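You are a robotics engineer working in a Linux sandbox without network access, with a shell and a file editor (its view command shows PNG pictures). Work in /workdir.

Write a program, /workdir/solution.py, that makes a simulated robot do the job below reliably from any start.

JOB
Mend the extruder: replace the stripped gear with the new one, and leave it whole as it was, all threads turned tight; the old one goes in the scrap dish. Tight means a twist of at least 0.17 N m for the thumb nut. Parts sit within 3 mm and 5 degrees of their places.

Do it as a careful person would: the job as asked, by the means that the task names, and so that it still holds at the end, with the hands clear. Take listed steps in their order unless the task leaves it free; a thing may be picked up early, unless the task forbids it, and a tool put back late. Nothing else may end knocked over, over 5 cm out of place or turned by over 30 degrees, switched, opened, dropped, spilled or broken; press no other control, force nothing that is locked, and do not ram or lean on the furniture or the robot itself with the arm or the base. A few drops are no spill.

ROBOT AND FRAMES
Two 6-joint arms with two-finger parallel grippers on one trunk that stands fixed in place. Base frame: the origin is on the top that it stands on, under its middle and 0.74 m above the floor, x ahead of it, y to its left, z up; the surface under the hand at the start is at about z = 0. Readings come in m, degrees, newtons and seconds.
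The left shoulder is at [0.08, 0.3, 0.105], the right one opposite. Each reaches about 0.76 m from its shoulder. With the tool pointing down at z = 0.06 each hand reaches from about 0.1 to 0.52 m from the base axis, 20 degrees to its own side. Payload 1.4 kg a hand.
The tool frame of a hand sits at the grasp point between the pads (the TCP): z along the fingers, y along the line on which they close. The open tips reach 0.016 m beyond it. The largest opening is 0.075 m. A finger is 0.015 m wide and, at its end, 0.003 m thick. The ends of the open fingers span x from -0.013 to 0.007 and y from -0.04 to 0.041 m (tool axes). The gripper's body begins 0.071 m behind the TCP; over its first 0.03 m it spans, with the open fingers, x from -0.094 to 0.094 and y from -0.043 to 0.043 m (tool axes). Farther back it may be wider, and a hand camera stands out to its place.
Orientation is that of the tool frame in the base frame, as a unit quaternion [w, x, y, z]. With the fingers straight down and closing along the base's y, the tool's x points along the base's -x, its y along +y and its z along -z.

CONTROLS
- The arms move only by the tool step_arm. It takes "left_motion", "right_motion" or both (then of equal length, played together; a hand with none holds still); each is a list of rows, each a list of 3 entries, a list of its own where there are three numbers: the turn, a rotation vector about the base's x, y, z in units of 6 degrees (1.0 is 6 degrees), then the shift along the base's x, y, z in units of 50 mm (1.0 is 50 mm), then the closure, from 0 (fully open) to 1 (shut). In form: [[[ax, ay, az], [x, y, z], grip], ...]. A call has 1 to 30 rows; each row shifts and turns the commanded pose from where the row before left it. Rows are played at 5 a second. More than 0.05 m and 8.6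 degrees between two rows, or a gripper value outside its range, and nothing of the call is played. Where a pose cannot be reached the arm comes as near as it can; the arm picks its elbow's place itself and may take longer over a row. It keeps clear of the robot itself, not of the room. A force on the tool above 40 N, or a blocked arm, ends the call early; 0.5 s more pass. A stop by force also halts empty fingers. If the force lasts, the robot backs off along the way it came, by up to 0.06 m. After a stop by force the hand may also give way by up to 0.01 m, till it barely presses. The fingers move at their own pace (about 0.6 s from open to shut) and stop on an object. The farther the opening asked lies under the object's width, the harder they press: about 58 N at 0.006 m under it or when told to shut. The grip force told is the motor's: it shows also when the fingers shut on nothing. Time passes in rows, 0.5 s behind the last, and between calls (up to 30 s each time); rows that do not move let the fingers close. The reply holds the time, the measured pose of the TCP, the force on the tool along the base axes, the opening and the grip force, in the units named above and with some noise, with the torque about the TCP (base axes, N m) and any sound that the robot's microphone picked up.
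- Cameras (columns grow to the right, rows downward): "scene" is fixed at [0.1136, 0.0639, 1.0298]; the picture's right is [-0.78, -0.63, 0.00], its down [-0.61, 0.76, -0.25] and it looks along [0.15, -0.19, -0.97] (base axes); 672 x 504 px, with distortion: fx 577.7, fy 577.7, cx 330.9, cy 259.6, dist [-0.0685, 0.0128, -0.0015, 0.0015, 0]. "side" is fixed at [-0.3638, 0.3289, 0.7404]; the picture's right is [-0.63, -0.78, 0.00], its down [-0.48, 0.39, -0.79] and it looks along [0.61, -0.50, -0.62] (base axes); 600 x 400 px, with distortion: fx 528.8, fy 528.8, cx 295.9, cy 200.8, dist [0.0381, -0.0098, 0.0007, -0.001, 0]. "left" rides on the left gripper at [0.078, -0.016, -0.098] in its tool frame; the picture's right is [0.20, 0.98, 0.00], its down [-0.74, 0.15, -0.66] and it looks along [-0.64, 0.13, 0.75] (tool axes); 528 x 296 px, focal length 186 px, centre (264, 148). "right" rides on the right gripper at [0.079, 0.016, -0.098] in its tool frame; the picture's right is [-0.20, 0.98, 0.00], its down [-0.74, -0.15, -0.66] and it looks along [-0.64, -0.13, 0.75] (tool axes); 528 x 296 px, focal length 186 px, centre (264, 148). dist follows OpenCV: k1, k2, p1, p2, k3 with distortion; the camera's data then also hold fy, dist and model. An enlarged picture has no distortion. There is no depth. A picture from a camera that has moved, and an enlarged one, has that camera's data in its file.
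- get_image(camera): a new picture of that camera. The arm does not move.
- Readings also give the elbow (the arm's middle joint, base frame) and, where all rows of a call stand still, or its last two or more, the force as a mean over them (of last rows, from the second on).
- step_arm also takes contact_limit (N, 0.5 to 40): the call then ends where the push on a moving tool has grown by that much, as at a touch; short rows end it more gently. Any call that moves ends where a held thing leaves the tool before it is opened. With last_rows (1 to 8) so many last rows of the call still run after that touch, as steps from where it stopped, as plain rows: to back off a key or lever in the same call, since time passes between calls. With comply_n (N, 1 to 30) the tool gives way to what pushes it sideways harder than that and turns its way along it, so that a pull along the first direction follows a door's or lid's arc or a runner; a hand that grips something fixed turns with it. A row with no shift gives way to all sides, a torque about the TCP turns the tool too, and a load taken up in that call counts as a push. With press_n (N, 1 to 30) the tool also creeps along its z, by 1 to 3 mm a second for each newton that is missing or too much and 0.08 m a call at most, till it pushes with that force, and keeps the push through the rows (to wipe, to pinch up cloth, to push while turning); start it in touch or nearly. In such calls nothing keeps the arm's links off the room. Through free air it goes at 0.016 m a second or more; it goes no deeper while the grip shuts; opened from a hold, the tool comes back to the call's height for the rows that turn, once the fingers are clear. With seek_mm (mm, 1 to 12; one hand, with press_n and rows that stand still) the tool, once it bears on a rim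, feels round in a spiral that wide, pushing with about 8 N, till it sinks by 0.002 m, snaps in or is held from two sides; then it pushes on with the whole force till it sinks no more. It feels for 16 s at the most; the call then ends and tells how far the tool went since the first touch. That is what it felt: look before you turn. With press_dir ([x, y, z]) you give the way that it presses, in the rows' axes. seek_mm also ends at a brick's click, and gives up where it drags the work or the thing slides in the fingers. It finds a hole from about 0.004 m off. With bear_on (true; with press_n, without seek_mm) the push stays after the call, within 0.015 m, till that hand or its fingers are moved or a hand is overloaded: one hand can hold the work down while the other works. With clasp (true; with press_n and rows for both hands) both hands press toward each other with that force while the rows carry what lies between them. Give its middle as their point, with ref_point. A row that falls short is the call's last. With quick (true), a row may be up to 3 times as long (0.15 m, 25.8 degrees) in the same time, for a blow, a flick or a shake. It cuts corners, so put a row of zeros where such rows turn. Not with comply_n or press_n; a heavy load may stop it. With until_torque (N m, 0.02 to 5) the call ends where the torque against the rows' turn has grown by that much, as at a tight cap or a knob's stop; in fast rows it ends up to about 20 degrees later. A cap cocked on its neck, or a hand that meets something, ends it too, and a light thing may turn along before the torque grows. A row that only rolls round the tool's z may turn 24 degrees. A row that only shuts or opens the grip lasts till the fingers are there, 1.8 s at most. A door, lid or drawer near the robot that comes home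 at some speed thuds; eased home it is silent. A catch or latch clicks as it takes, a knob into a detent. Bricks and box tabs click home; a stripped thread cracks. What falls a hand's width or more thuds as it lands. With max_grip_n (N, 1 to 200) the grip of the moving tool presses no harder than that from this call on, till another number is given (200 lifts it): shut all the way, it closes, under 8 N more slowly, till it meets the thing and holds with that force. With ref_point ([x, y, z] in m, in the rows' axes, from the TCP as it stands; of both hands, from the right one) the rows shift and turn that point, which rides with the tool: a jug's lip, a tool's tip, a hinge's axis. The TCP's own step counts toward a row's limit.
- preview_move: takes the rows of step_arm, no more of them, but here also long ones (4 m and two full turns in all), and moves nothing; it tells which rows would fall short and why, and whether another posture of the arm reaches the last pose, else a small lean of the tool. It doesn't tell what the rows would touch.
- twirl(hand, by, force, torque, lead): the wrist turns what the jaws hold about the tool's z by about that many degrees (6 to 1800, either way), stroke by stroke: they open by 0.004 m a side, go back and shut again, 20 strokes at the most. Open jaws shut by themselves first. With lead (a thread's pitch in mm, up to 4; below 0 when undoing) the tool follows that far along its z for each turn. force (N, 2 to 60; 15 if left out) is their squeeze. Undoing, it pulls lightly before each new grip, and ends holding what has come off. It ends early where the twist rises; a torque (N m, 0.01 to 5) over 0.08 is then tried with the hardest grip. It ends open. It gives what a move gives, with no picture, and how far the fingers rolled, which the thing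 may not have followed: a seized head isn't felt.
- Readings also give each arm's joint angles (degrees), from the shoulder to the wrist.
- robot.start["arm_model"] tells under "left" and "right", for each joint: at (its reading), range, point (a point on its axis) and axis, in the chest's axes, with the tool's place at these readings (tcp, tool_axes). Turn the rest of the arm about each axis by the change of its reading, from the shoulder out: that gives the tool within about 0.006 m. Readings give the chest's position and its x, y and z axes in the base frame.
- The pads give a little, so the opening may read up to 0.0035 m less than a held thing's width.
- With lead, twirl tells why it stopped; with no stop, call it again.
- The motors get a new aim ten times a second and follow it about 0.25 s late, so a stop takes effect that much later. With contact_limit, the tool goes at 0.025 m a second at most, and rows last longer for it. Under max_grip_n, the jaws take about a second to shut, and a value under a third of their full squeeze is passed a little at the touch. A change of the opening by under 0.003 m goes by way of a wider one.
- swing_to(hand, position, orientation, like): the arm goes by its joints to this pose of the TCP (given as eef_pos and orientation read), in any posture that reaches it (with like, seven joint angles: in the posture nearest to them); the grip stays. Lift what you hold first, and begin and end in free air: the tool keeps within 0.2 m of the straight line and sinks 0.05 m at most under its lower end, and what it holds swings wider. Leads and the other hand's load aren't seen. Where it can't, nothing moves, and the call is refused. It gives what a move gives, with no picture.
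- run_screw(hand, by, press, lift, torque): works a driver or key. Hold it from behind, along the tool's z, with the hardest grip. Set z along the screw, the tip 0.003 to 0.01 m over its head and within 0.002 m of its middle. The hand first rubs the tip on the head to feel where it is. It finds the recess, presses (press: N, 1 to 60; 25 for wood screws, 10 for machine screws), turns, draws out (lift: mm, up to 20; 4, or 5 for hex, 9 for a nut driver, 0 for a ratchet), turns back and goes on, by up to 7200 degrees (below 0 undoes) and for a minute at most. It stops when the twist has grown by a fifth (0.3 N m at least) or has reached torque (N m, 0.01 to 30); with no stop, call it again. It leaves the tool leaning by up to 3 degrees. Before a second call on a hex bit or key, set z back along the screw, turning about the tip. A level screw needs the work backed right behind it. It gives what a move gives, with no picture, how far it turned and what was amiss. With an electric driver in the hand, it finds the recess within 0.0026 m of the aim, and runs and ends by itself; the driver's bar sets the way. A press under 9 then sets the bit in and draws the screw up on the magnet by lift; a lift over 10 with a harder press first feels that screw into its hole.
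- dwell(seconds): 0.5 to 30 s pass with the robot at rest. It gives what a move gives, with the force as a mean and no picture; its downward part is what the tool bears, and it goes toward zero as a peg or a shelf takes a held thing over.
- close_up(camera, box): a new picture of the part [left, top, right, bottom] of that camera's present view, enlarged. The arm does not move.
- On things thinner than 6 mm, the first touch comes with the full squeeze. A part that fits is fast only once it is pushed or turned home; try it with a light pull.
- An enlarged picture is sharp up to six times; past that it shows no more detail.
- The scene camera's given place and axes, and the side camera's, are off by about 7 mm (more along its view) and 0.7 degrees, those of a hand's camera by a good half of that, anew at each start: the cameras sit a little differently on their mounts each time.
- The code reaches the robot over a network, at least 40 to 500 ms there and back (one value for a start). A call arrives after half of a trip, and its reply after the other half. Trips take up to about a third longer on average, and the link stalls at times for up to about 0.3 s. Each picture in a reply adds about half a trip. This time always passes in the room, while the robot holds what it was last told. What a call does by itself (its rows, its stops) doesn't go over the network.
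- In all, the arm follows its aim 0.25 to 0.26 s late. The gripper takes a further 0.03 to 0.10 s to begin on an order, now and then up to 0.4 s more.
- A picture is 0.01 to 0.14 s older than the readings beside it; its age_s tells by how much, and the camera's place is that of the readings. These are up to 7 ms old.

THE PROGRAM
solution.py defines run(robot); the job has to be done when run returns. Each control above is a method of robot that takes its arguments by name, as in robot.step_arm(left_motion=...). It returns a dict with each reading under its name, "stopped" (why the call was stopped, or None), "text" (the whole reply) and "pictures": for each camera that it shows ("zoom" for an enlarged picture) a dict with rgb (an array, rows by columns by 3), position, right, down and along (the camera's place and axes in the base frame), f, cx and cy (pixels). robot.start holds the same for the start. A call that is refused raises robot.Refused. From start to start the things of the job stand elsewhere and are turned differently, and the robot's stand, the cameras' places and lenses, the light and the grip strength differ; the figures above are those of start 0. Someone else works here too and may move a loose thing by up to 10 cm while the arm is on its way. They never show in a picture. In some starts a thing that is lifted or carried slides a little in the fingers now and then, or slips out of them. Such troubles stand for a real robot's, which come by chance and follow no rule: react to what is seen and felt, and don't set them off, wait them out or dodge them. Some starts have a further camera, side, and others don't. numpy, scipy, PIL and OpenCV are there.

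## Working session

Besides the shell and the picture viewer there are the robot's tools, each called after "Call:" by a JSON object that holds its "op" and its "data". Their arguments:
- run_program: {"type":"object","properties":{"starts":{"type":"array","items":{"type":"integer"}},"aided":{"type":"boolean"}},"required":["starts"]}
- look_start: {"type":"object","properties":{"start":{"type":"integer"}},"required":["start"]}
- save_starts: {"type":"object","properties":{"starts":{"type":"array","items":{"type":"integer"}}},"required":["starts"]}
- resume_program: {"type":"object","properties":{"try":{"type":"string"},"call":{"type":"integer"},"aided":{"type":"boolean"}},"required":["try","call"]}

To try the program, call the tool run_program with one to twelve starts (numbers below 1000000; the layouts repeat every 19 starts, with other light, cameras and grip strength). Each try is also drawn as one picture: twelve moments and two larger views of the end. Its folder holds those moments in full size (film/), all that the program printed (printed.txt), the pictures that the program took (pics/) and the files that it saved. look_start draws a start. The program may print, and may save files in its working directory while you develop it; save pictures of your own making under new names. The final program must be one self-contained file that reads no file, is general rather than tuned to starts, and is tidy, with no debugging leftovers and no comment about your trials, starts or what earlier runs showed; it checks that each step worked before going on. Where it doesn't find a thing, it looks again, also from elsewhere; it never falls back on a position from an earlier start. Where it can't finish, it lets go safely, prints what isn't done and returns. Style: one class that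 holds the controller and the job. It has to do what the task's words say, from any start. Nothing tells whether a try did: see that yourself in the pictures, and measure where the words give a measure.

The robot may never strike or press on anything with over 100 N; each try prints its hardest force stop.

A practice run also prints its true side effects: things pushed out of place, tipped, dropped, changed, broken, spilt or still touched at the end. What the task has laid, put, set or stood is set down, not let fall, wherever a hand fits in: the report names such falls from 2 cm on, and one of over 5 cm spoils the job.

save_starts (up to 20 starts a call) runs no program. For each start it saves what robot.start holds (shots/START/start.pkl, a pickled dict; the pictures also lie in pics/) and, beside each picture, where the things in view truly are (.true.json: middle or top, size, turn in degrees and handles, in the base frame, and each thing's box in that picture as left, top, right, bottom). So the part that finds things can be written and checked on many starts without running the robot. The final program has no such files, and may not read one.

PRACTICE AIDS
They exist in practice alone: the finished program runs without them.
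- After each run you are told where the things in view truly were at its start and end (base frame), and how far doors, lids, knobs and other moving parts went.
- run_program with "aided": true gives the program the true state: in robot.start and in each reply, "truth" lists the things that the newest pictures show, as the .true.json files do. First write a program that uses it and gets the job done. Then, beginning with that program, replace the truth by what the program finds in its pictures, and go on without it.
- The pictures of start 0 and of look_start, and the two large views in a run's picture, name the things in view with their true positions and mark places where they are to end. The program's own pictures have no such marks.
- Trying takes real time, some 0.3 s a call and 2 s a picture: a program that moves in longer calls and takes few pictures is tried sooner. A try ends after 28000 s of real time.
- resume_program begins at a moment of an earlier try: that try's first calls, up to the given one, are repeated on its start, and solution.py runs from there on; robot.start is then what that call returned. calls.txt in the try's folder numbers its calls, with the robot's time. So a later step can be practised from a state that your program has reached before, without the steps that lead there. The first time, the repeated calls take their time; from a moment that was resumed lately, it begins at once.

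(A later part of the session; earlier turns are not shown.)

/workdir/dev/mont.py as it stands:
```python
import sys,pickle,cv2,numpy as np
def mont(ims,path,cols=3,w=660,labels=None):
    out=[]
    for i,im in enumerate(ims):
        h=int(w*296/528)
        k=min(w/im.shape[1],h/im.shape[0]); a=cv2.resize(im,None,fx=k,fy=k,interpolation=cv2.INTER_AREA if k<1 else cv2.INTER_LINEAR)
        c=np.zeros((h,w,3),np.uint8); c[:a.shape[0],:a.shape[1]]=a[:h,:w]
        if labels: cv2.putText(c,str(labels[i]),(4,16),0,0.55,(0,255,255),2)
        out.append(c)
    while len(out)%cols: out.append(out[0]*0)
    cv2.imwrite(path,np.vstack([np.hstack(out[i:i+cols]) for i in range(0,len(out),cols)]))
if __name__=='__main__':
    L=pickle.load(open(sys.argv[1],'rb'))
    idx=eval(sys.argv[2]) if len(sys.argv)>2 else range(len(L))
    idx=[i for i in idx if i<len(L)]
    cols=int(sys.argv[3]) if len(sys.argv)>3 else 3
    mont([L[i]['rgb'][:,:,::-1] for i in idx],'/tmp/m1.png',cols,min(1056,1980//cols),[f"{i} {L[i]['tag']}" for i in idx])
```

View /tmp/m1.png

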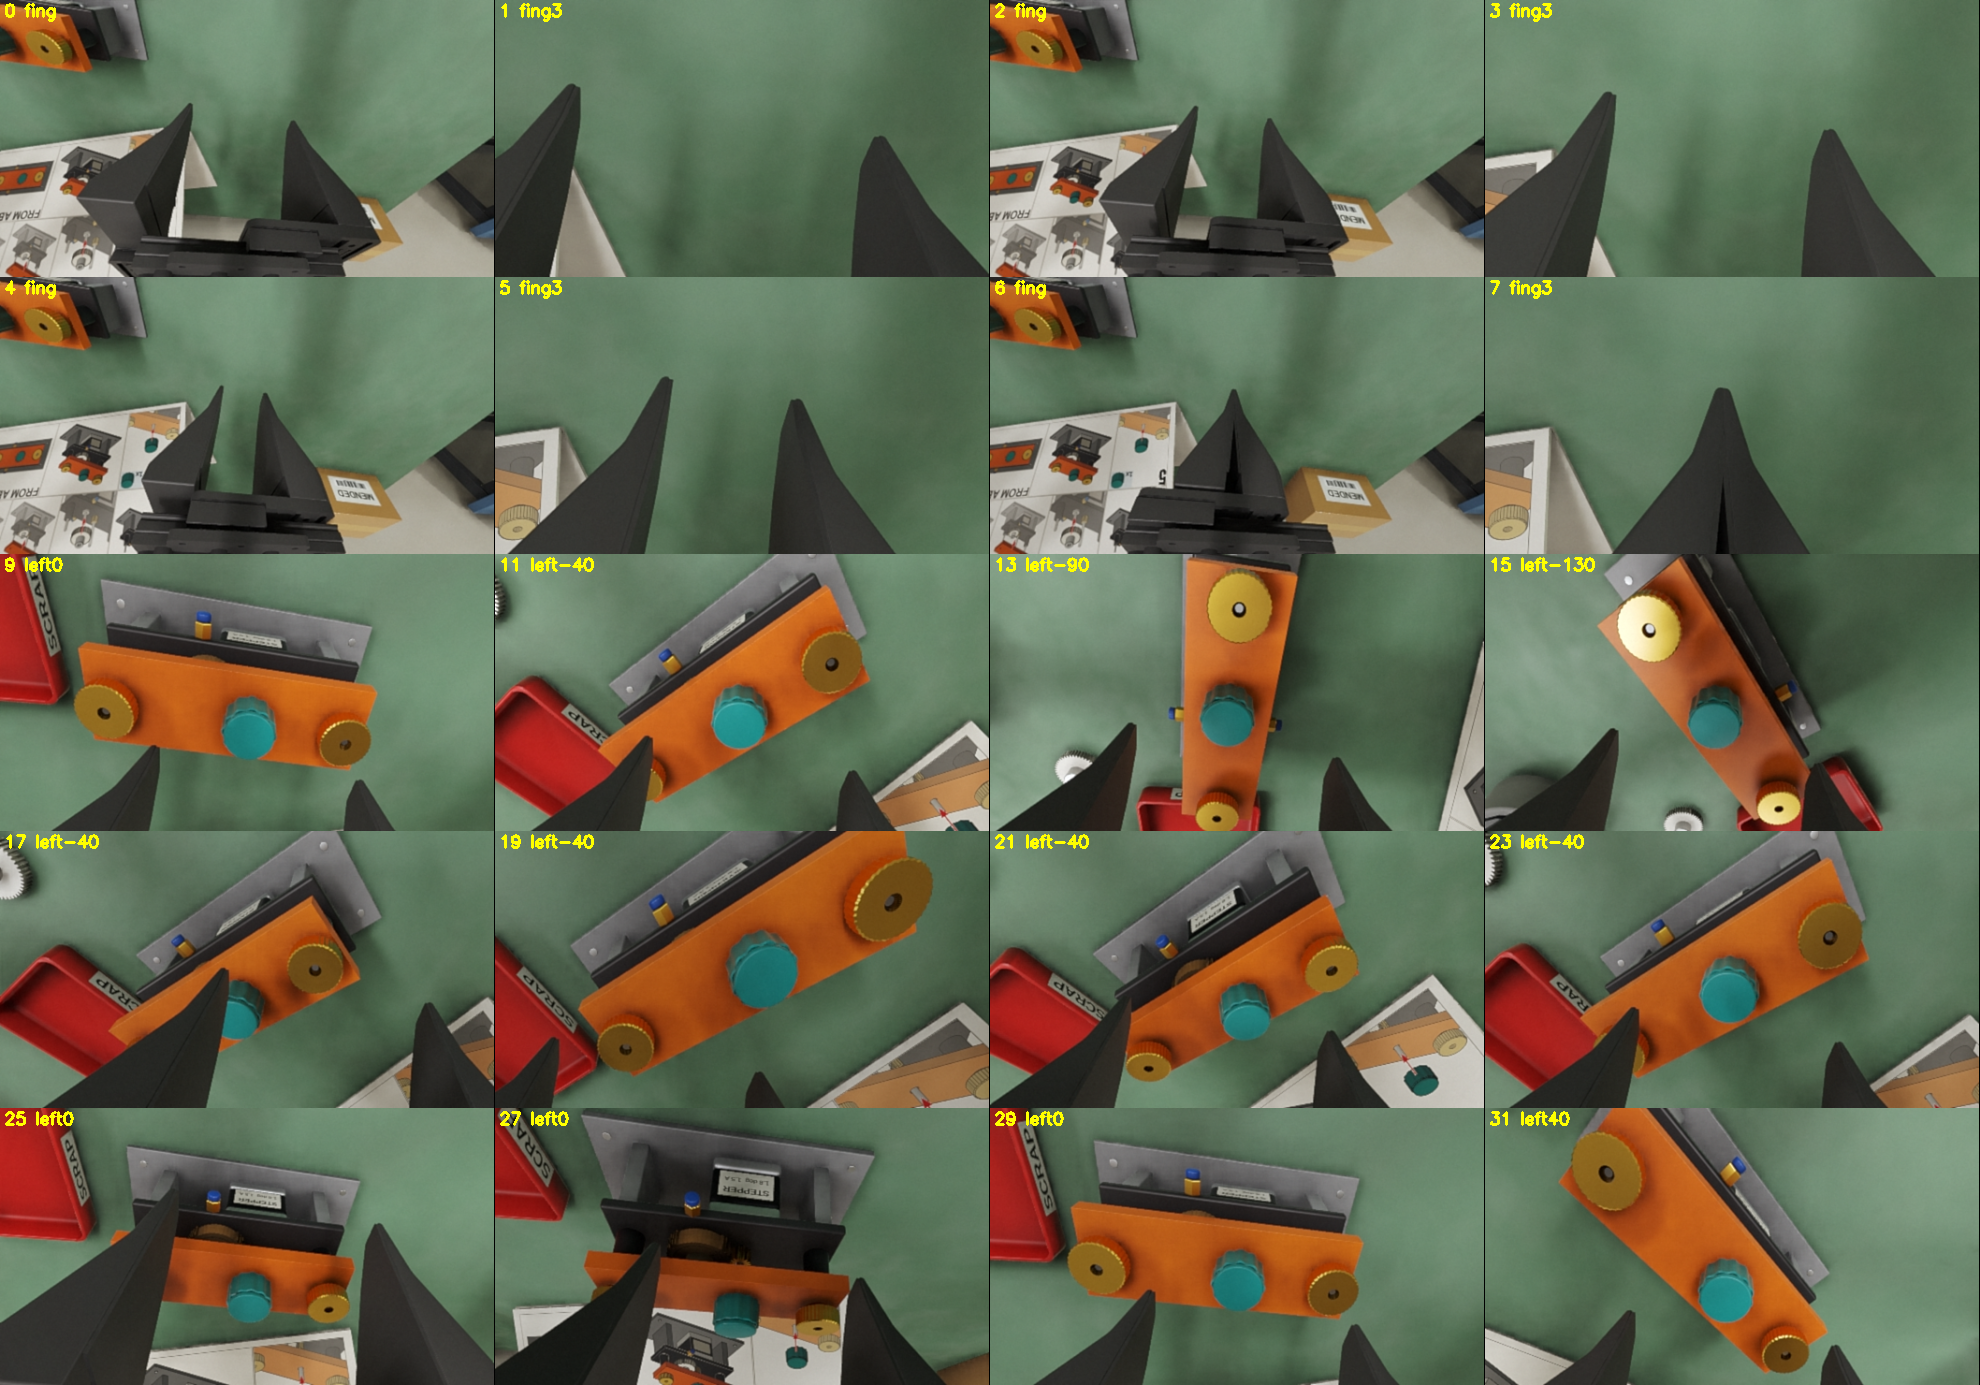

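```bash
cd /workdir/dev; cat > /tmp/tri.py <<'E'
import json,numpy as np
def ray(c,u,v):
    d=np.array(c['along'])+np.array(c['right'])*(u-c['cx'])/c['f']+np.array(c['down'])*(v-c['cy'])/c['f']
    return np.array(c['position']),d/np.linalg.norm(d)
a=json.load(open('../runs/002_start0/pics/001_zoom.json')); b=json.load(open('../runs/002_start0/pics/010_zoom.json'))
def onz(c,u,v,z):
    p,d=ray(c,u,v); return p+d*(z-p[2])/d[2]
n1=onz(a,224,381,.106);n2=onz(a,427,138,.106); print(n1,n2,np.linalg.norm(n1-n2)); c0=(n1+n2)/2
for nm,u,v,z in [('b',414,69,.004),('b',549,178,.004),('b',140,398,.004),('sc',512,180,.005),('sc',178,395,.005),('sc',271,473,.005),('cov',405,83,.092),('cov',494,158,.092),('cov',162,371,.092),('blue',301,177,.05),('blue',440,292,.05)]:
    print(nm,((onz(a,u,v,z)-c0)*1000).round(1))
n1=onz(b,194,192,.106);n2=onz(b,393,88,.106); print(n1,n2,np.linalg.norm(n1-n2)); c0=(n1+n2)/2
for nm,u,v,z in [('b',137,324,.004),('b',488,243,.004),('sc',165,324,.005),('sc',213,385,.005),('sc',461,241,.005),('deck',210,308,.057),('deck',443,180,.057),('deck',165,258,.057),('cov',200,251,.092),('cov',440,122,.092)]:
    print(nm,((onz(b,u,v,z)-c0)*1000).round(1))
E
python3 /tmp/tri.py; python3 mont.py ../runs/004_start0/log.pkl "[27,25,6,0]" 2
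```

```text
[0.23315382 0.09158532 0.106     ] [ 0.2319253  -0.01965951  0.106     ] 0.11125161938671202
b [  34.2  -83.2 -102. ]
b [ -35.6  -82.8 -102. ]
b [  35.2   84.1 -102. ]
sc [ -24.7  -72.9 -101. ]
sc [  24.2   74.  -101. ]
sc [ -23.2   73.9 -101. ]
cov [ 20.4 -67.6 -14. ]
cov [-22.5 -66.5 -14. ]
cov [ 22.   67.2 -14. ]
blue [ 34.5 -19.2 -56. ]
blue [-34.2 -18.6 -56. ]
[0.23045326 0.08600412 0.106     ] [ 0.23094276 -0.02649103  0.106     ] 0.11249621834855641
b [  32.5   85.4 -102. ]
b [ -35.   -84.4 -102. ]
sc [  22.8   74.8 -101. ]
sc [ -25.8   75.4 -101. ]
sc [ -25.7  -73.7 -101. ]
deck [-25.6  69.4 -49. ]
deck [-26.5 -64.7 -49. ]
deck [ 15.6  70.5 -49. ]
cov [-22.   67.6 -14. ]
cov [-22.  -68.2 -14. ]
```

View /tmp/m1.png

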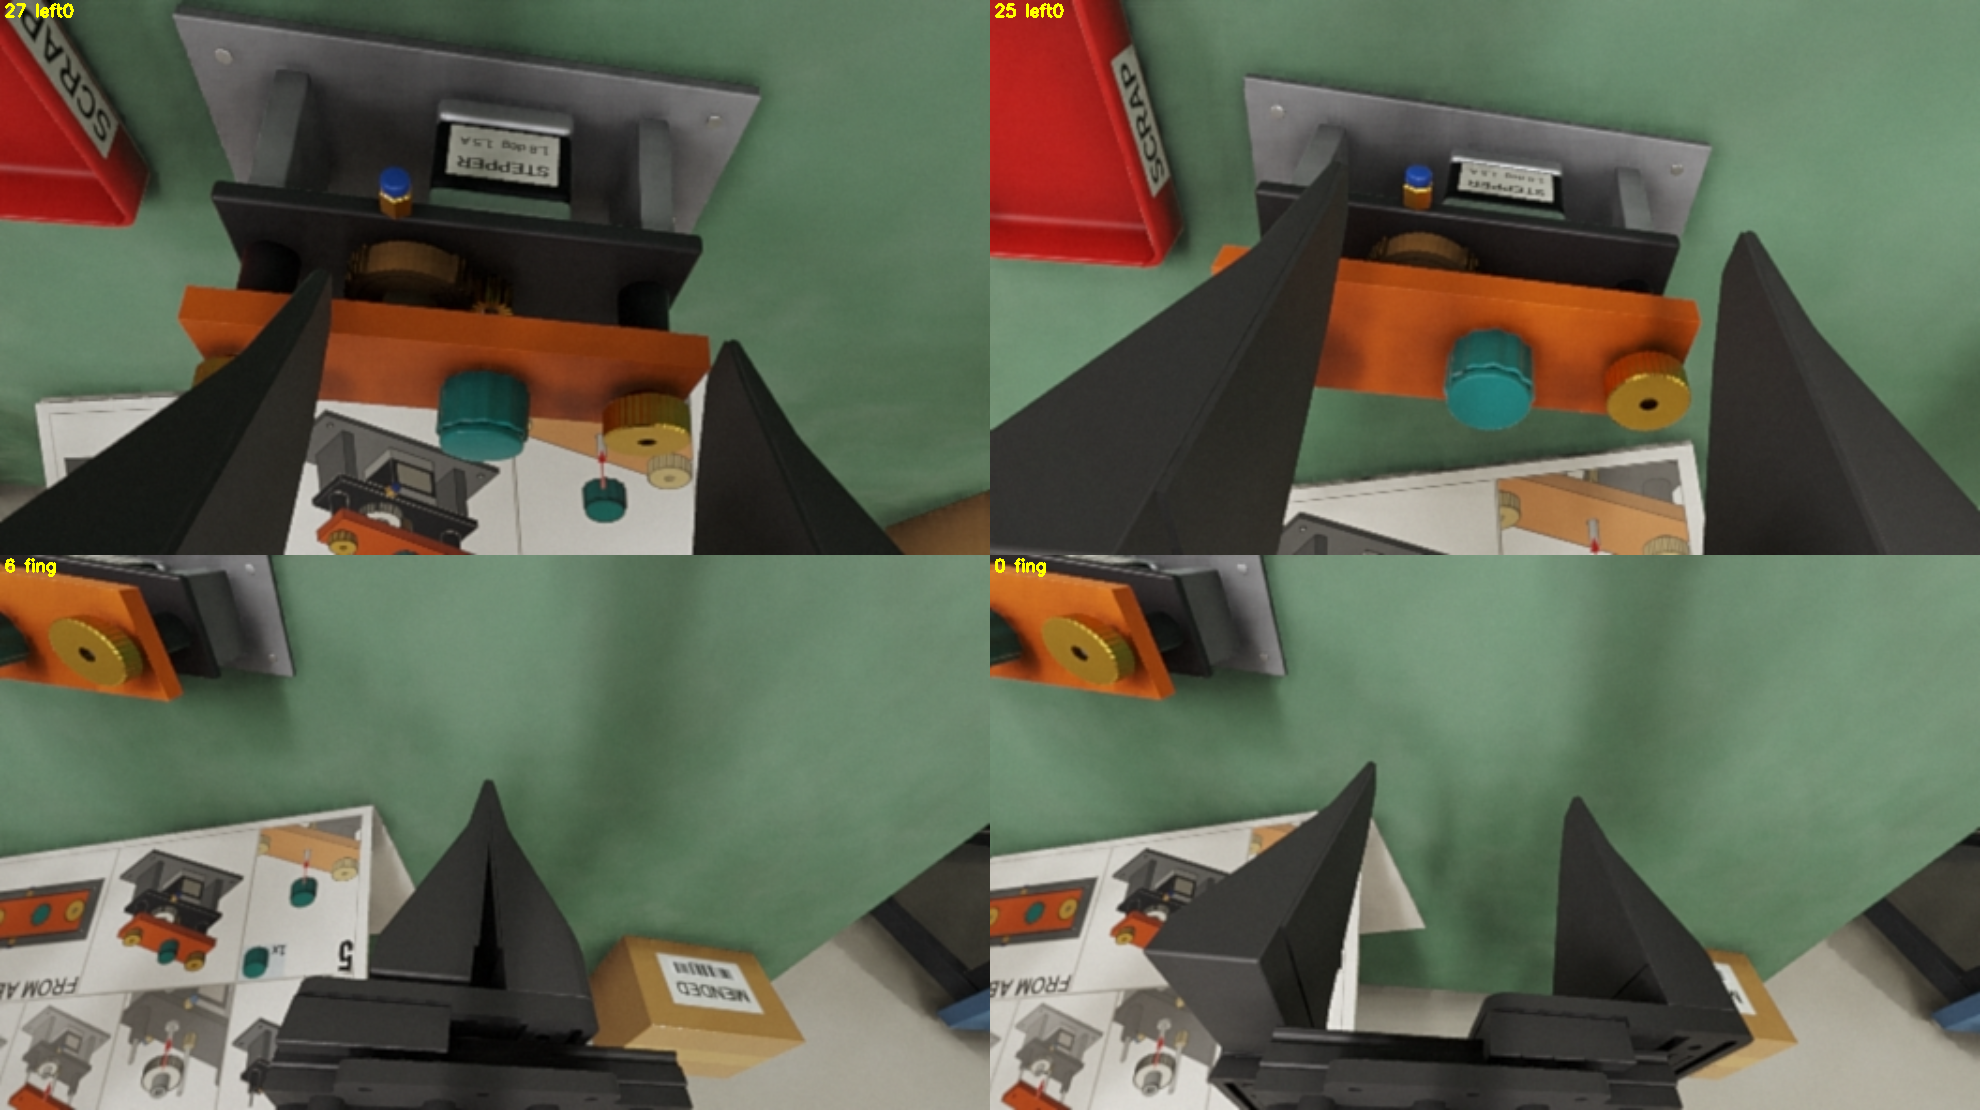

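```bash
cd /workdir/dev; cat > trk.py <<'E'
import numpy as np, cv2
from scipy.spatial.transform import Rotation as Rot
def rv(v): return Rot.from_rotvec(v).as_matrix()
def lg(R): return Rot.from_matrix(R).as_rotvec()
def frame(R=None,p=(0,0,0)):
    T=np.eye(4); T[:3,3]=p
    if R is not None: T[:3,:3]=R
    return T
def inv(T): return frame(T[:3,:3].T,-T[:3,:3].T@T[:3,3])
def app(T,P): return np.asarray(P)@T[:3,:3].T+T[:3,3]
def camT(c): return frame(Rot.from_matrix(np.c_[c['right'],c['down'],c['along']]).as_matrix(),c['position'])
def pix(c,P): return P[...,:2]/P[...,2:]*c['f']+[c['cx']-.5,c['cy']-.5]
# prism: (kind,x,y,a,b,z0,z1,use)
def outline(pr,eye,step):
    kind,x,y,a,b,z0,z1=pr[:7]
    P=[];N=[];T=[];S=[]
    up=eye[2]>z1; dn=eye[2]<z0
    if kind=='box':
        c=np.array([[x-a,y-b],[x+a,y-b],[x+a,y+b],[x-a,y+b]]); n=np.array([[0,-1.],[1,0],[0,1],[-1,0]])
        fr=((eye[:2]-c)*n).sum(1)>0
        for i in range(4):
            j=(i+1)%4; L=np.linalg.norm(c[j]-c[i]); k=max(2,int(L/step)); t=(np.arange(k)+.5)/k
            xy=c[i]+np.outer(t,c[j]-c[i]); tt=np.r_[(c[j]-c[i])/L,0]
            for z,f,s in ((z1,up,1),(z0,dn,-1)):
                if f or fr[i]:
                    P.append(np.c_[xy,np.full(k,z)]);T.append(np.tile(tt,(k,1)));N.append(np.tile(np.r_[n[i],s],(k,1)));S.append(np.full(k,f!=fr[i]))
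            if fr[i]!=fr[j]:
                k=max(1,int((z1-z0)/step)); t=(np.arange(k)+.5)/k
                P.append(np.c_[np.tile(c[j],(k,1)),z0+t*(z1-z0)]);T.append(np.tile([0,0,1.],(k,1)));N.append(np.tile(np.r_[n[i]+n[j],0],(k,1)));S.append(np.full(k,True))
    else:
        k=max(10,int(2*np.pi*a/step)); t=np.arange(k)*2*np.pi/k; n=np.c_[np.cos(t),np.sin(t)]; xy=[x,y]+a*n
        fr=((eye[:2]-xy)*n).sum(1)>0
        for z,f,s in ((z1,up,1),(z0,dn,-1)):
            m=fr|f
            P.append(np.c_[xy,np.full(k,z)][m]);T.append(np.c_[-n[:,1],n[:,0],np.zeros(k)][m]);N.append(np.c_[n,np.full(k,s)][m]);S.append((fr!=f)[m])
        d=eye[:2]-[x,y]; L=np.linalg.norm(d)
        if L>a*1.5:
            k=max(1,int((z1-z0)/step)); t=(np.arange(k)+.5)/k
            for s in (1,-1):
                w=np.arctan2(d[1],d[0])+s*np.arccos(a/L); n=np.array([np.cos(w),np.sin(w)])
                P.append(np.c_[np.tile([x,y]+a*n,(k,1)),z0+t*(z1-z0)]);T.append(np.tile([0,0,1.],(k,1)));N.append(np.tile(np.r_[n,0],(k,1)));S.append(np.full(k,True))
    return np.vstack(P),np.vstack(T),np.vstack(N),np.concatenate(S)
def hidden(pr,eye,P,grow):
    kind,x,y,a,b,z0,z1=pr[:7]
    d=P-eye; d[np.abs(d)<1e-9]=1e-9; o=eye-[x,y,0]
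    def slab(i,lo,hi):
        u,v=(lo-o[i])/d[:,i],(hi-o[i])/d[:,i]; return np.minimum(u,v),np.maximum(u,v)
    t0,t1=slab(2,z0,z1)
    if kind=='box':
        for i,h in ((0,a+grow),(1,b+grow)):
            u,v=slab(i,-h,h); t0=np.maximum(t0,u); t1=np.minimum(t1,v)
    else:
        A=(d[:,:2]**2).sum(1);B=d[:,:2]@o[:2];D=B*B-A*(o[:2]@o[:2]-(a+grow)**2)
        r=np.sqrt(np.maximum(D,0)); t0=np.maximum(t0,(-B-r)/A); t1=np.where(D>0,np.minimum(t1,(-B+r)/A),-1)
    return (t0<t1)&(t1>0)&(t0<1-(2.5*grow+0.0005)/np.linalg.norm(d,axis=1))
def samples(c,T,prisms,step=0.0015,mask=None):
    eye=inv(T)[:3,3]; out=[]
    for i,pr in enumerate(prisms):
        if not pr[7]: continue
        P,Tn,N,S=outline(pr,eye,step); ok=np.ones(len(P),bool)
        for j,o in enumerate(prisms):
            if j!=i: ok&=~hidden(o,eye,P,0.0007)
        out.append((P[ok],Tn[ok],N[ok],S[ok],np.full(ok.sum(),i)))
    P,Tn,N,S,I=[np.concatenate(a) for a in zip(*out)]
    Q=app(T,P); u=pix(c,Q); H,W=c['rgb'].shape[:2]
    ok=(Q[:,2]>0.02)&(u[:,0]>2)&(u[:,0]<W-3)&(u[:,1]>2)&(u[:,1]<H-3)
    if mask is not None: ok[ok]=mask[u[ok,1].astype(int),u[ok,0].astype(int)]==0
    P,Tn,N,S,I,u=P[ok],Tn[ok],N[ok],S[ok],I[ok],u[ok]
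    t=pix(c,app(T,P+1e-4*Tn))-u; t/=np.linalg.norm(t,axis=1)[:,None]+1e-12
    n=np.c_[t[:,1],-t[:,0]]; n*=np.sign(((pix(c,app(T,P+1e-4*N))-u)*n).sum(1)+1e-12)[:,None]
    return P,u,n,S,I,N
def profiles(img,u,n,L):
    s=np.arange(-L-2,L+2.01,0.5); acc=0
    for k in (-1.5,0,1.5):
        g=(u+k*np.c_[-n[:,1],n[:,0]])[:,None]+s[None,:,None]*n[:,None]
        acc=acc+cv2.remap(img,g[...,0].astype(np.float32),g[...,1].astype(np.float32),cv2.INTER_LINEAR,borderMode=cv2.BORDER_REPLICATE)
    return s,acc/3
def search(img,u,n,L):
    s,p=profiles(img,u,n,L)
    g=np.linalg.norm(p[:,4:]-p[:,:-4],axis=2); s=s[2:-2]
    m=g[:,1:-1]; peak=(m>=g[:,:-2])&(m>g[:,2:])
    sc=np.where(peak,np.sqrt(np.minimum(m,60))*np.exp(-.5*(s[1:-1]/L)**2*2),0)
    k=sc.argmax(1)+1; r=np.arange(len(u)); a,b,cc=g[r,k-1],g[r,k],g[r,k+1]
    d=s[k]+0.25*(a-cc)/np.minimum(a-2*b+cc,-1e-6)
    w=np.clip((b-5)/20,0,1)*(sc.max(1)>0)
    return np.clip(d,-L-2,L+2),w
def jac(c,Q,n,piv):
    g=np.c_[n,-(n*Q[:,:2]).sum(1)/Q[:,2]]*c['f']/Q[:,2:]
    return np.c_[g,np.cross(Q-piv,g)]
def track(c,T,prisms,Ls=(12,8,6,4,3,3,2,2),mask=None,sig=(0.01,0.1)):
    img=cv2.GaussianBlur(c['rgb'].astype(np.float32),(0,0),0.7)
    for L in Ls:
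        P,u,n,S,I,N=samples(c,T,prisms,mask=mask)
        d,w=search(img,u,n,L)
        if L>4: w=w*np.where(S,1,0.2)
        Q=app(T,P); piv=Q.mean(0); J=jac(c,Q,n,piv); x=np.zeros(6)
        for it in range(6):
            r=d-J@x; ww=w/(1+(r/(L*0.25))**2)**2
            H=J.T@(J*ww[:,None])+np.diag(np.repeat(sig,3)**-2.*0.1)
            x=np.linalg.solve(H,J.T@(ww*d))
        R=rv(x[3:]); T=frame(R,piv-R@piv+x[:3])@T
    return T,dict(P=P,u=u,n=n,S=S,I=I,N=N,d=d,r=r,w=w,ww=ww,H=H,fit=np.mean((np.abs(r)<1)&(w>0.2)))
def draw(c,info,k=2):
    im=cv2.resize(c['rgb'][:,:,::-1],None,fx=k,fy=k,interpolation=cv2.INTER_CUBIC)
    for u,r,w in zip(info['u'],info['r'],info['w']):
        cv2.circle(im,tuple(np.round((u+.5)*k-.5).astype(int)),1,(0,255,0) if abs(r)<1 and w>.2 else (255,0,255),-1)
    return im
E
cat > t1.py <<'E'
from trk import *; import pickle,time; from mont import mont
L=pickle.load(open('../runs/004_start0/log.pkl','rb'))
M=[('box',0,0,.084,.035,0,.004,1),('box',0,0,.068,.022,.052,.058,1),('box',0,0,.068,.022,.082,.092,1),
 ('cyl',.056,0,.0125,0,.096,.106,1),('cyl',-.056,0,.0125,0,.096,.106,1),('cyl',-.009,0,.0122,0,.094,.112,1),
 ('box',.054,0,.005,.022,.004,.052,0),('box',-.054,0,.005,.022,.004,.052,0),('box',-.009,0,.021,.021,.01,.052,0),('cyl',.056,0,.009,0,.058,.082,0),('cyl',-.056,0,.009,0,.058,.082,0)]
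E=frame(rv([0,0,-np.pi/2]),[.235,.03,0])
ims=[];res=[]
for i,c in enumerate(L):
    if 'fing' in c['tag'] or 'full' in c['tag']: continue
    T=inv(camT(c))@E
    hsv=cv2.cvtColor(c['rgb'],cv2.COLOR_RGB2HSV)
    m=((hsv[...,0]>80)&(hsv[...,0]<100)&(hsv[...,1]>150)&(hsv[...,2]>60)).astype(np.uint8)
    n,lab,st,ce=cv2.connectedComponentsWithStats(m); k=1+st[1:,4].argmax()
    Q=app(T,[-.009,0,.106]); d=np.r_[(ce[k]-[c['cx'],c['cy']])/c['f'],1]
    R=Rot.align_vectors([d],[Q])[0].as_matrix(); T=frame(R)@T
    t=time.time();T,info=track(c,T,M)
    D=inv(camT(c))@E@inv(T)
    Ct=E@inv(T); Cr=camT(c)
    print(i,c['tag'],round(info['fit'],2),((Ct[:3,3]-Cr[:3,3])*1000).round(1),np.degrees(lg(Ct[:3,:3]@Cr[:3,:3].T)).round(2),round(time.time()-t,2))
    ims.append(draw(c,info)); res.append((i,T,info))
pickle.dump(res,open('/tmp/res.pkl','wb'))
mont(ims[:12],'/tmp/m1.png',3,660)
E
python3 t1.py
```

```text
9 left0 0.7 [ 4.   6.4 -1.5] [ 1.75  1.07 -3.11] 0.13
11 left-40 0.83 [11.1  6.2 -2.7] [ 0.8   0.66 -3.13] 0.12
13 left-90 0.68 [ 11.2 -11.6   4.8] [ 4.52  0.21 -3.54] 0.1
15 left-130 0.65 [ 7.1 -9.3 -4.2] [ 1.07  0.15 -3.  ] 0.14
17 left-40 0.78 [ 9.6  4.7 -1.9] [ 1.15  0.83 -3.5 ] 0.14
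19 left-40 0.7 [11.1  4.  -2.2] [ 1.95  0.69 -2.93] 0.12
21 left-40 0.72 [12.3  6.9  1. ] [ 1.97  1.61 -3.22] 0.13
23 left-40 0.71 [10.   5.9 -3.5] [ 0.51  0.47 -3.36] 0.13
25 left0 0.65 [ 6.  11.6  1.2] [ 1.    2.1  -3.52] 0.13
27 left0 0.24 [15.5 14.  14. ] [ 0.46  5.48 -1.02] 0.13
29 left0 0.71 [ 4.1  6.  -1.8] [ 1.75  0.87 -3.13] 0.14
31 left40 0.75 [-3.2  6.8 -4. ] [ 1.46  1.5  -3.25] 0.13
41 right0 0.69 [-9.2  4.1  2.5] [ 2.27 -2.41  2.83] 0.13
43 right-40 0.63 [-6.8  3.7  0.7] [ 2.63 -2.26  2.43] 0.13
45 right-90 0.52 [ 8.4 11.2 13.4] [-0.01  4.29  2.18] 0.1
47 right-130 0.62 [-0.6  9.8  1.5] [2.34 1.27 2.52] 0.13Traceback (most recent call last):
  File "/workdir/dev/t1.py", line 13, in <module>
    n,lab,st,ce=cv2.connectedComponentsWithStats(m); k=1+st[1:,4].argmax()
                                                         ~~~~~~~~~~~~~~~^^
ValueError: attempt to get argmax of an empty sequence
```

View /tmp/m1.png

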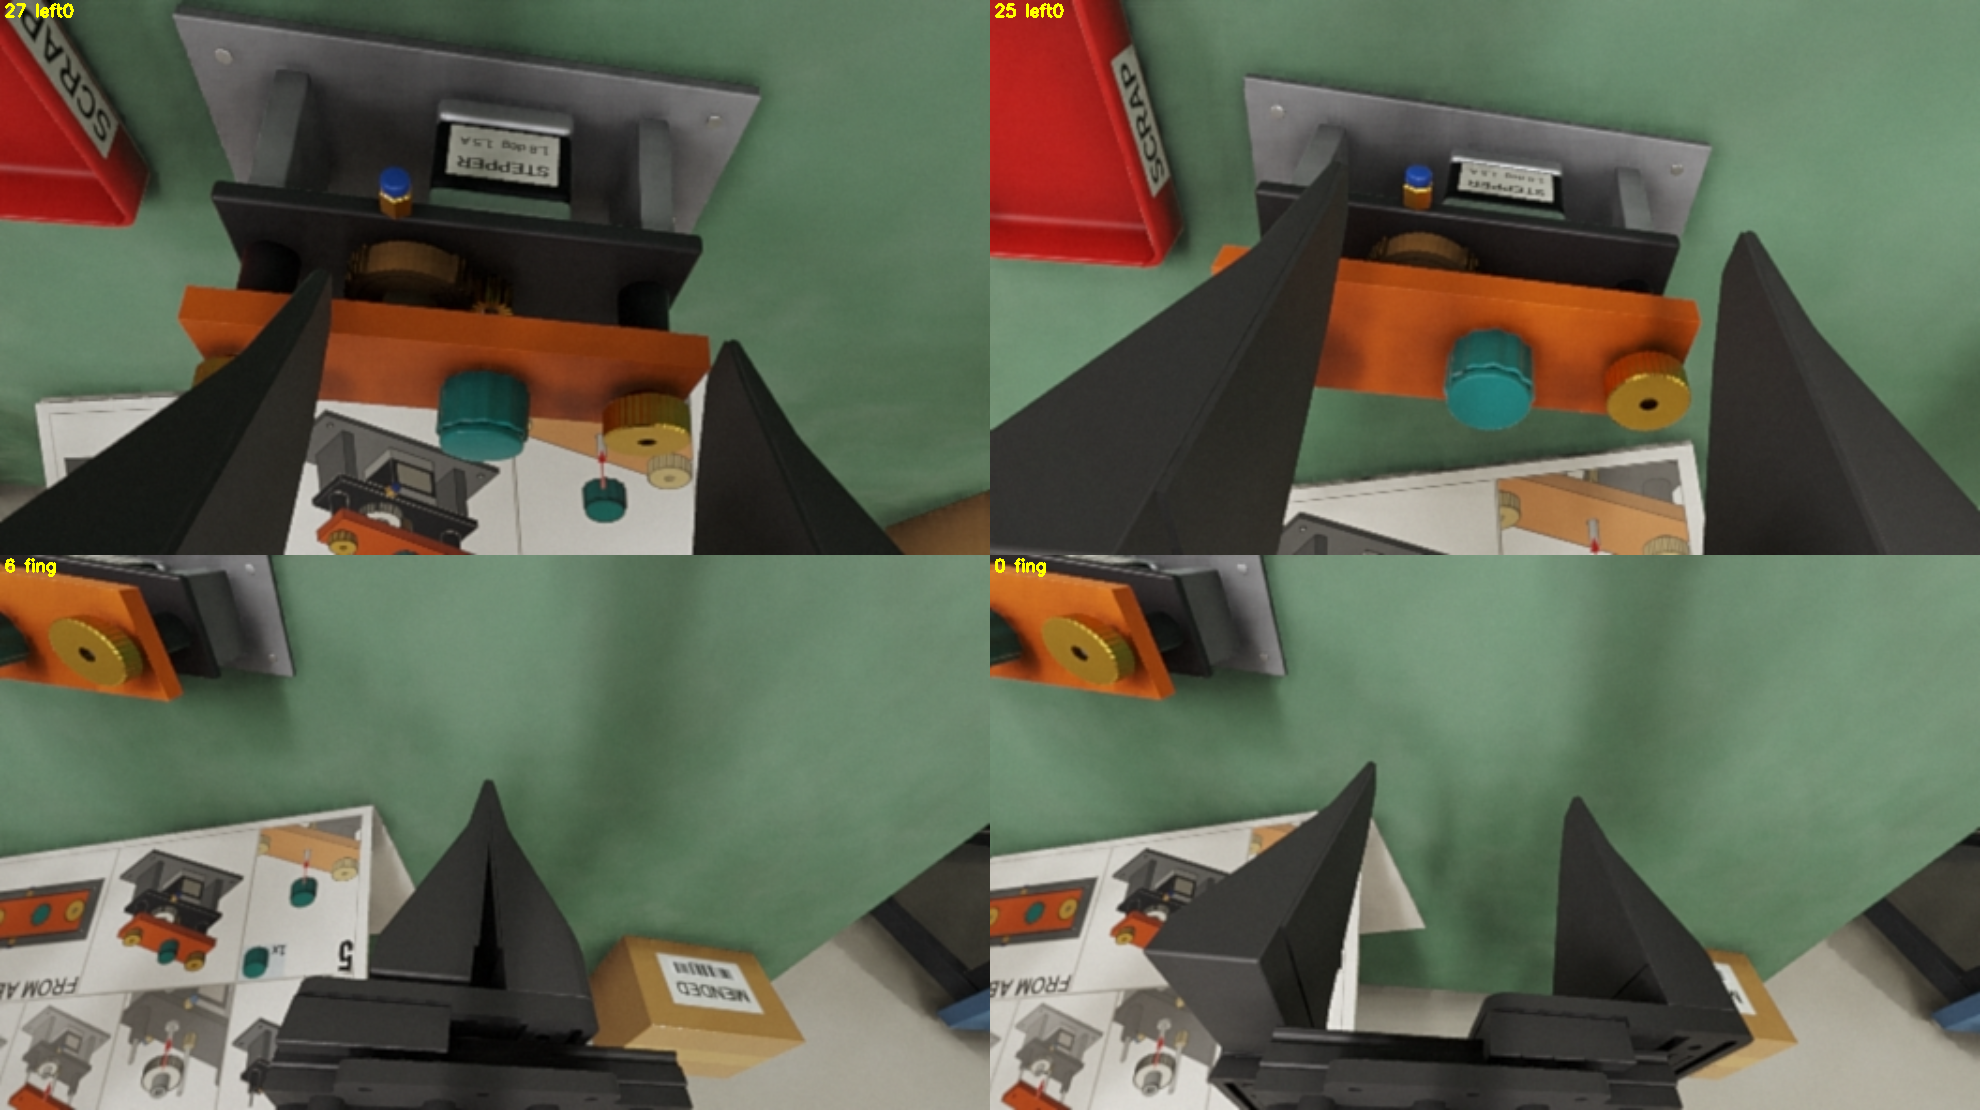

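```bash
cd /workdir/dev; cat > t2.py <<'E'
from trk import *; import pickle,time; from mont import mont
L=pickle.load(open('../runs/004_start0/log.pkl','rb'))
M=[['box',0,0,.084,.035,0,.004,1],['box',0,0,.068,.022,.052,.058,1],['box',0,0,.068,.022,.082,.092,1],
 ['cyl',.056,0,.0125,0,.096,.106,1],['cyl',-.056,0,.0125,0,.096,.106,1],['cyl',-.009,0,.0122,0,.094,.108,1],['cyl',-.009,0,.011,0,.108,.112,1],
 ['box',.054,0,.005,.022,.004,.052,0],['box',-.054,0,.005,.022,.004,.052,0],['box',-.009,0,.021,.021,.01,.052,0],['cyl',.056,0,.009,0,.058,.082,0],['cyl',-.056,0,.009,0,.058,.082,0]]
E=frame(rv([0,0,-np.pi/2]),[.235,.03,0])
fm={}
for c in L:
    if c['tag']=='fing' and c['h'] not in fm:
        a=c['rgb'].astype(int); m=((a.max(2)<80)&(np.ptp(a,axis=2)<14)).astype(np.uint8); m=cv2.morphologyEx(m,cv2.MORPH_OPEN,np.ones((2,2)))
        n,lab=cv2.connectedComponents(m); fm[c['h']]=cv2.dilate((lab==lab[285,264]).astype(np.uint8),np.ones((7,7)))
def fmask(c):
    k=c['f']/186.5
    return cv2.warpAffine(fm[c['h']],np.array([[k,0,c['cx']-264*k],[0,k,c['cy']-148*k]]),(528,296),flags=cv2.INTER_NEAREST)
def toolT(c):
    q=c['read'][c['h']+'_orientation']; return frame(Rot.from_quat([q[1],q[2],q[3],q[0]]).as_matrix(),c['read'][c['h']+'_eef_pos'])
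V=[i for i,c in enumerate(L) if not('fing' in c['tag'] or 'full' in c['tag'])]
Ts={}
for i in V:
    c=L[i]; T0=inv(camT(c))@E; best=None
    rng=np.random.default_rng(0)
    Tc=camT(c); base={'left':np.radians([1.5,.8,-3.2]),'right':np.radians([2.4,-1,2.6])}[c['h']]
    for k in range(25):
        Tc2=frame(rv(base+rng.normal(0,.01,3))@Tc[:3,:3],Tc[:3,3]+{'left':[.007,.004,-.002],'right':[-.006,.005,.002]}[c['h']]+rng.normal(0,.004,3))
        T,info=track(c,inv(Tc2)@E,M,mask=fmask(c))
        if best is None or info['fit']>best[0]: best=(info['fit'],T)
    Ts[i]=best[1]
pars=[([0],3),([0],4),([0],5),([0],6),([1],3),([1],4),([1],5),([1],6),([3,4],3),([3,4],5),([5],3),([5],5),([5],6),([6],3),([6],6),([3,4],6)]
for it in range(8):
    A=np.zeros((len(pars),)*2);b=np.zeros(len(pars));ims=[]
    for i in V:
        c=L[i];T,f=track(c,Ts[i],M,Ls=(4,3,3),mask=fmask(c)); Ts[i]=T
        J=jac(c,app(T,f['P']),f['n'],app(T,f['P']).mean(0)); g=J[:,:3]@T[:3,:3]; N=f['N']; K=np.zeros((len(J),len(pars)))
        for k,(ids,j) in enumerate(pars):
            m=np.isin(f['I'],ids)
            if j==3: K[m,k]=((g[:,:2]*N[:,:2]).sum(1) if M[ids[0]][0]=='cyl' else g[:,0]*N[:,0])[m]
            if j==4: K[m,k]=(g[:,1]*N[:,1])[m]
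            if j==5: K[m,k]=(g[:,2]*(N[:,2]<0))[m]
            if j==6: K[m,k]=(g[:,2]*(N[:,2]>0))[m]
        w=f['w']/(1+(f['r']/1.5)**2)**2
        JW=J*w[:,None]; K2=K-J@np.linalg.solve(J.T@JW,JW.T@K)
        A+=K2.T@(K2*w[:,None]); b+=K2.T@(w*f['r']); ims.append(draw(c,f))
        if it==7:
            Ct=E@inv(T); Cr=camT(c)
            print(i,c['tag'],round(f['fit'],2),((Ct[:3,3]-Cr[:3,3])*1000).round(1),np.degrees(lg(Ct[:3,:3]@Cr[:3,:3].T)).round(2))
    x=np.linalg.solve(A+np.eye(len(pars))*1e6,b)
    for (ids,j),v in zip(pars,x):
        for i in ids: M[i][j]+=v
    M[6][5]=M[5][6]
for m in M[:7]: print(m[0],np.round(np.array(m[1:7])*1000,2))
pickle.dump(Ts,open('/tmp/Ts.pkl','wb'))
mont(ims[:3]+ims[8:10]+ims[11:12],'/tmp/m1.png',2,990)
E
python3 t2.py
```

```text
9 left0 0.95 [ 3.8  8.6 -2.1] [ 1.09  0.96 -3.26]
11 left-40 0.94 [10.1  4.4 -1.9] [ 1.34  0.46 -2.98]
13 left-90 0.86 [10.7 -3.3 -2.9] [ 1.2   0.22 -3.18]
15 left-130 0.71 [ 7.7 -8.9 -3.8] [ 1.15  0.31 -3.01]
17 left-40 0.92 [ 8.7  4.2 -1.2] [ 1.41  0.65 -3.35]
19 left-40 0.92 [10.7  5.4 -2.6] [ 1.45  0.51 -3.06]
21 left-40 0.96 [ 9.8  5.5 -1. ] [ 2.42  0.68 -2.99]
23 left-40 0.84 [ 9.1  4.4 -2.7] [ 1.03  0.27 -3.24]
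25 left0 0.94 [ 4.   9.4 -3.4] [ 1.65  0.91 -3.13]
27 left0 0.83 [ 3.4 11.3 -3. ] [ 3.58  0.91 -2.84]
29 left0 0.95 [ 3.8  8.1 -2.3] [ 1.12  0.75 -3.26]
31 left40 0.85 [-4.2  8.1 -3.4] [ 1.04  1.27 -3.34]
41 right0 0.96 [-9.6  5.7  2.4] [ 1.78 -2.52  2.72]
43 right-40 0.93 [-7.5  5.8  0.9] [ 1.99 -2.42  2.3 ]
45 right-90 0.93 [-6.6  7.6 -0.6] [ 2.71 -1.47  2.39]
47 right-130 0.64 [-8.1  8.8  2.2] [ 2.65 -1.03  2.4 ]
49 right-40 0.87 [-8.1  6.2  0.8] [ 1.92 -2.44  2.7 ]
51 right-40 0.91 [-6.8  5.7  0. ] [ 2.2  -2.25  2.38]
53 right-40 0.94 [-9.   7.3  0.6] [ 1.67 -1.75  2.42]
55 right-40 0.91 [-8.   6.6 -0.1] [ 2.13 -2.47  2.6 ]
57 right0 0.95 [-9.6  6.1  2.5] [ 1.84 -2.24  2.46]
59 right0 0.84 [-14.    7.5   4. ] [ 0.84 -1.39  2.42]
61 right0 0.94 [-7.7  5.8  1.6] [ 1.64 -2.67  2.36]
63 right40 0.9 [-10.9   6.5   5.2] [ 1.07 -2.56  2.71]
box [ 0.    0.   84.92 34.94  4.27  4.31]
box [ 0.    0.   67.6  22.14 52.23 55.79]
box [ 0.  0. 68. 22. 82. 92.]
cyl [ 56.     0.    12.52   0.    96.78 105.35]
cyl [-56.     0.    12.52   0.    96.78 105.35]
cyl [ -9.     0.    12.59   0.    94.49 107.74]
cyl [ -9.     0.    11.63   0.   107.74 111.03]
```

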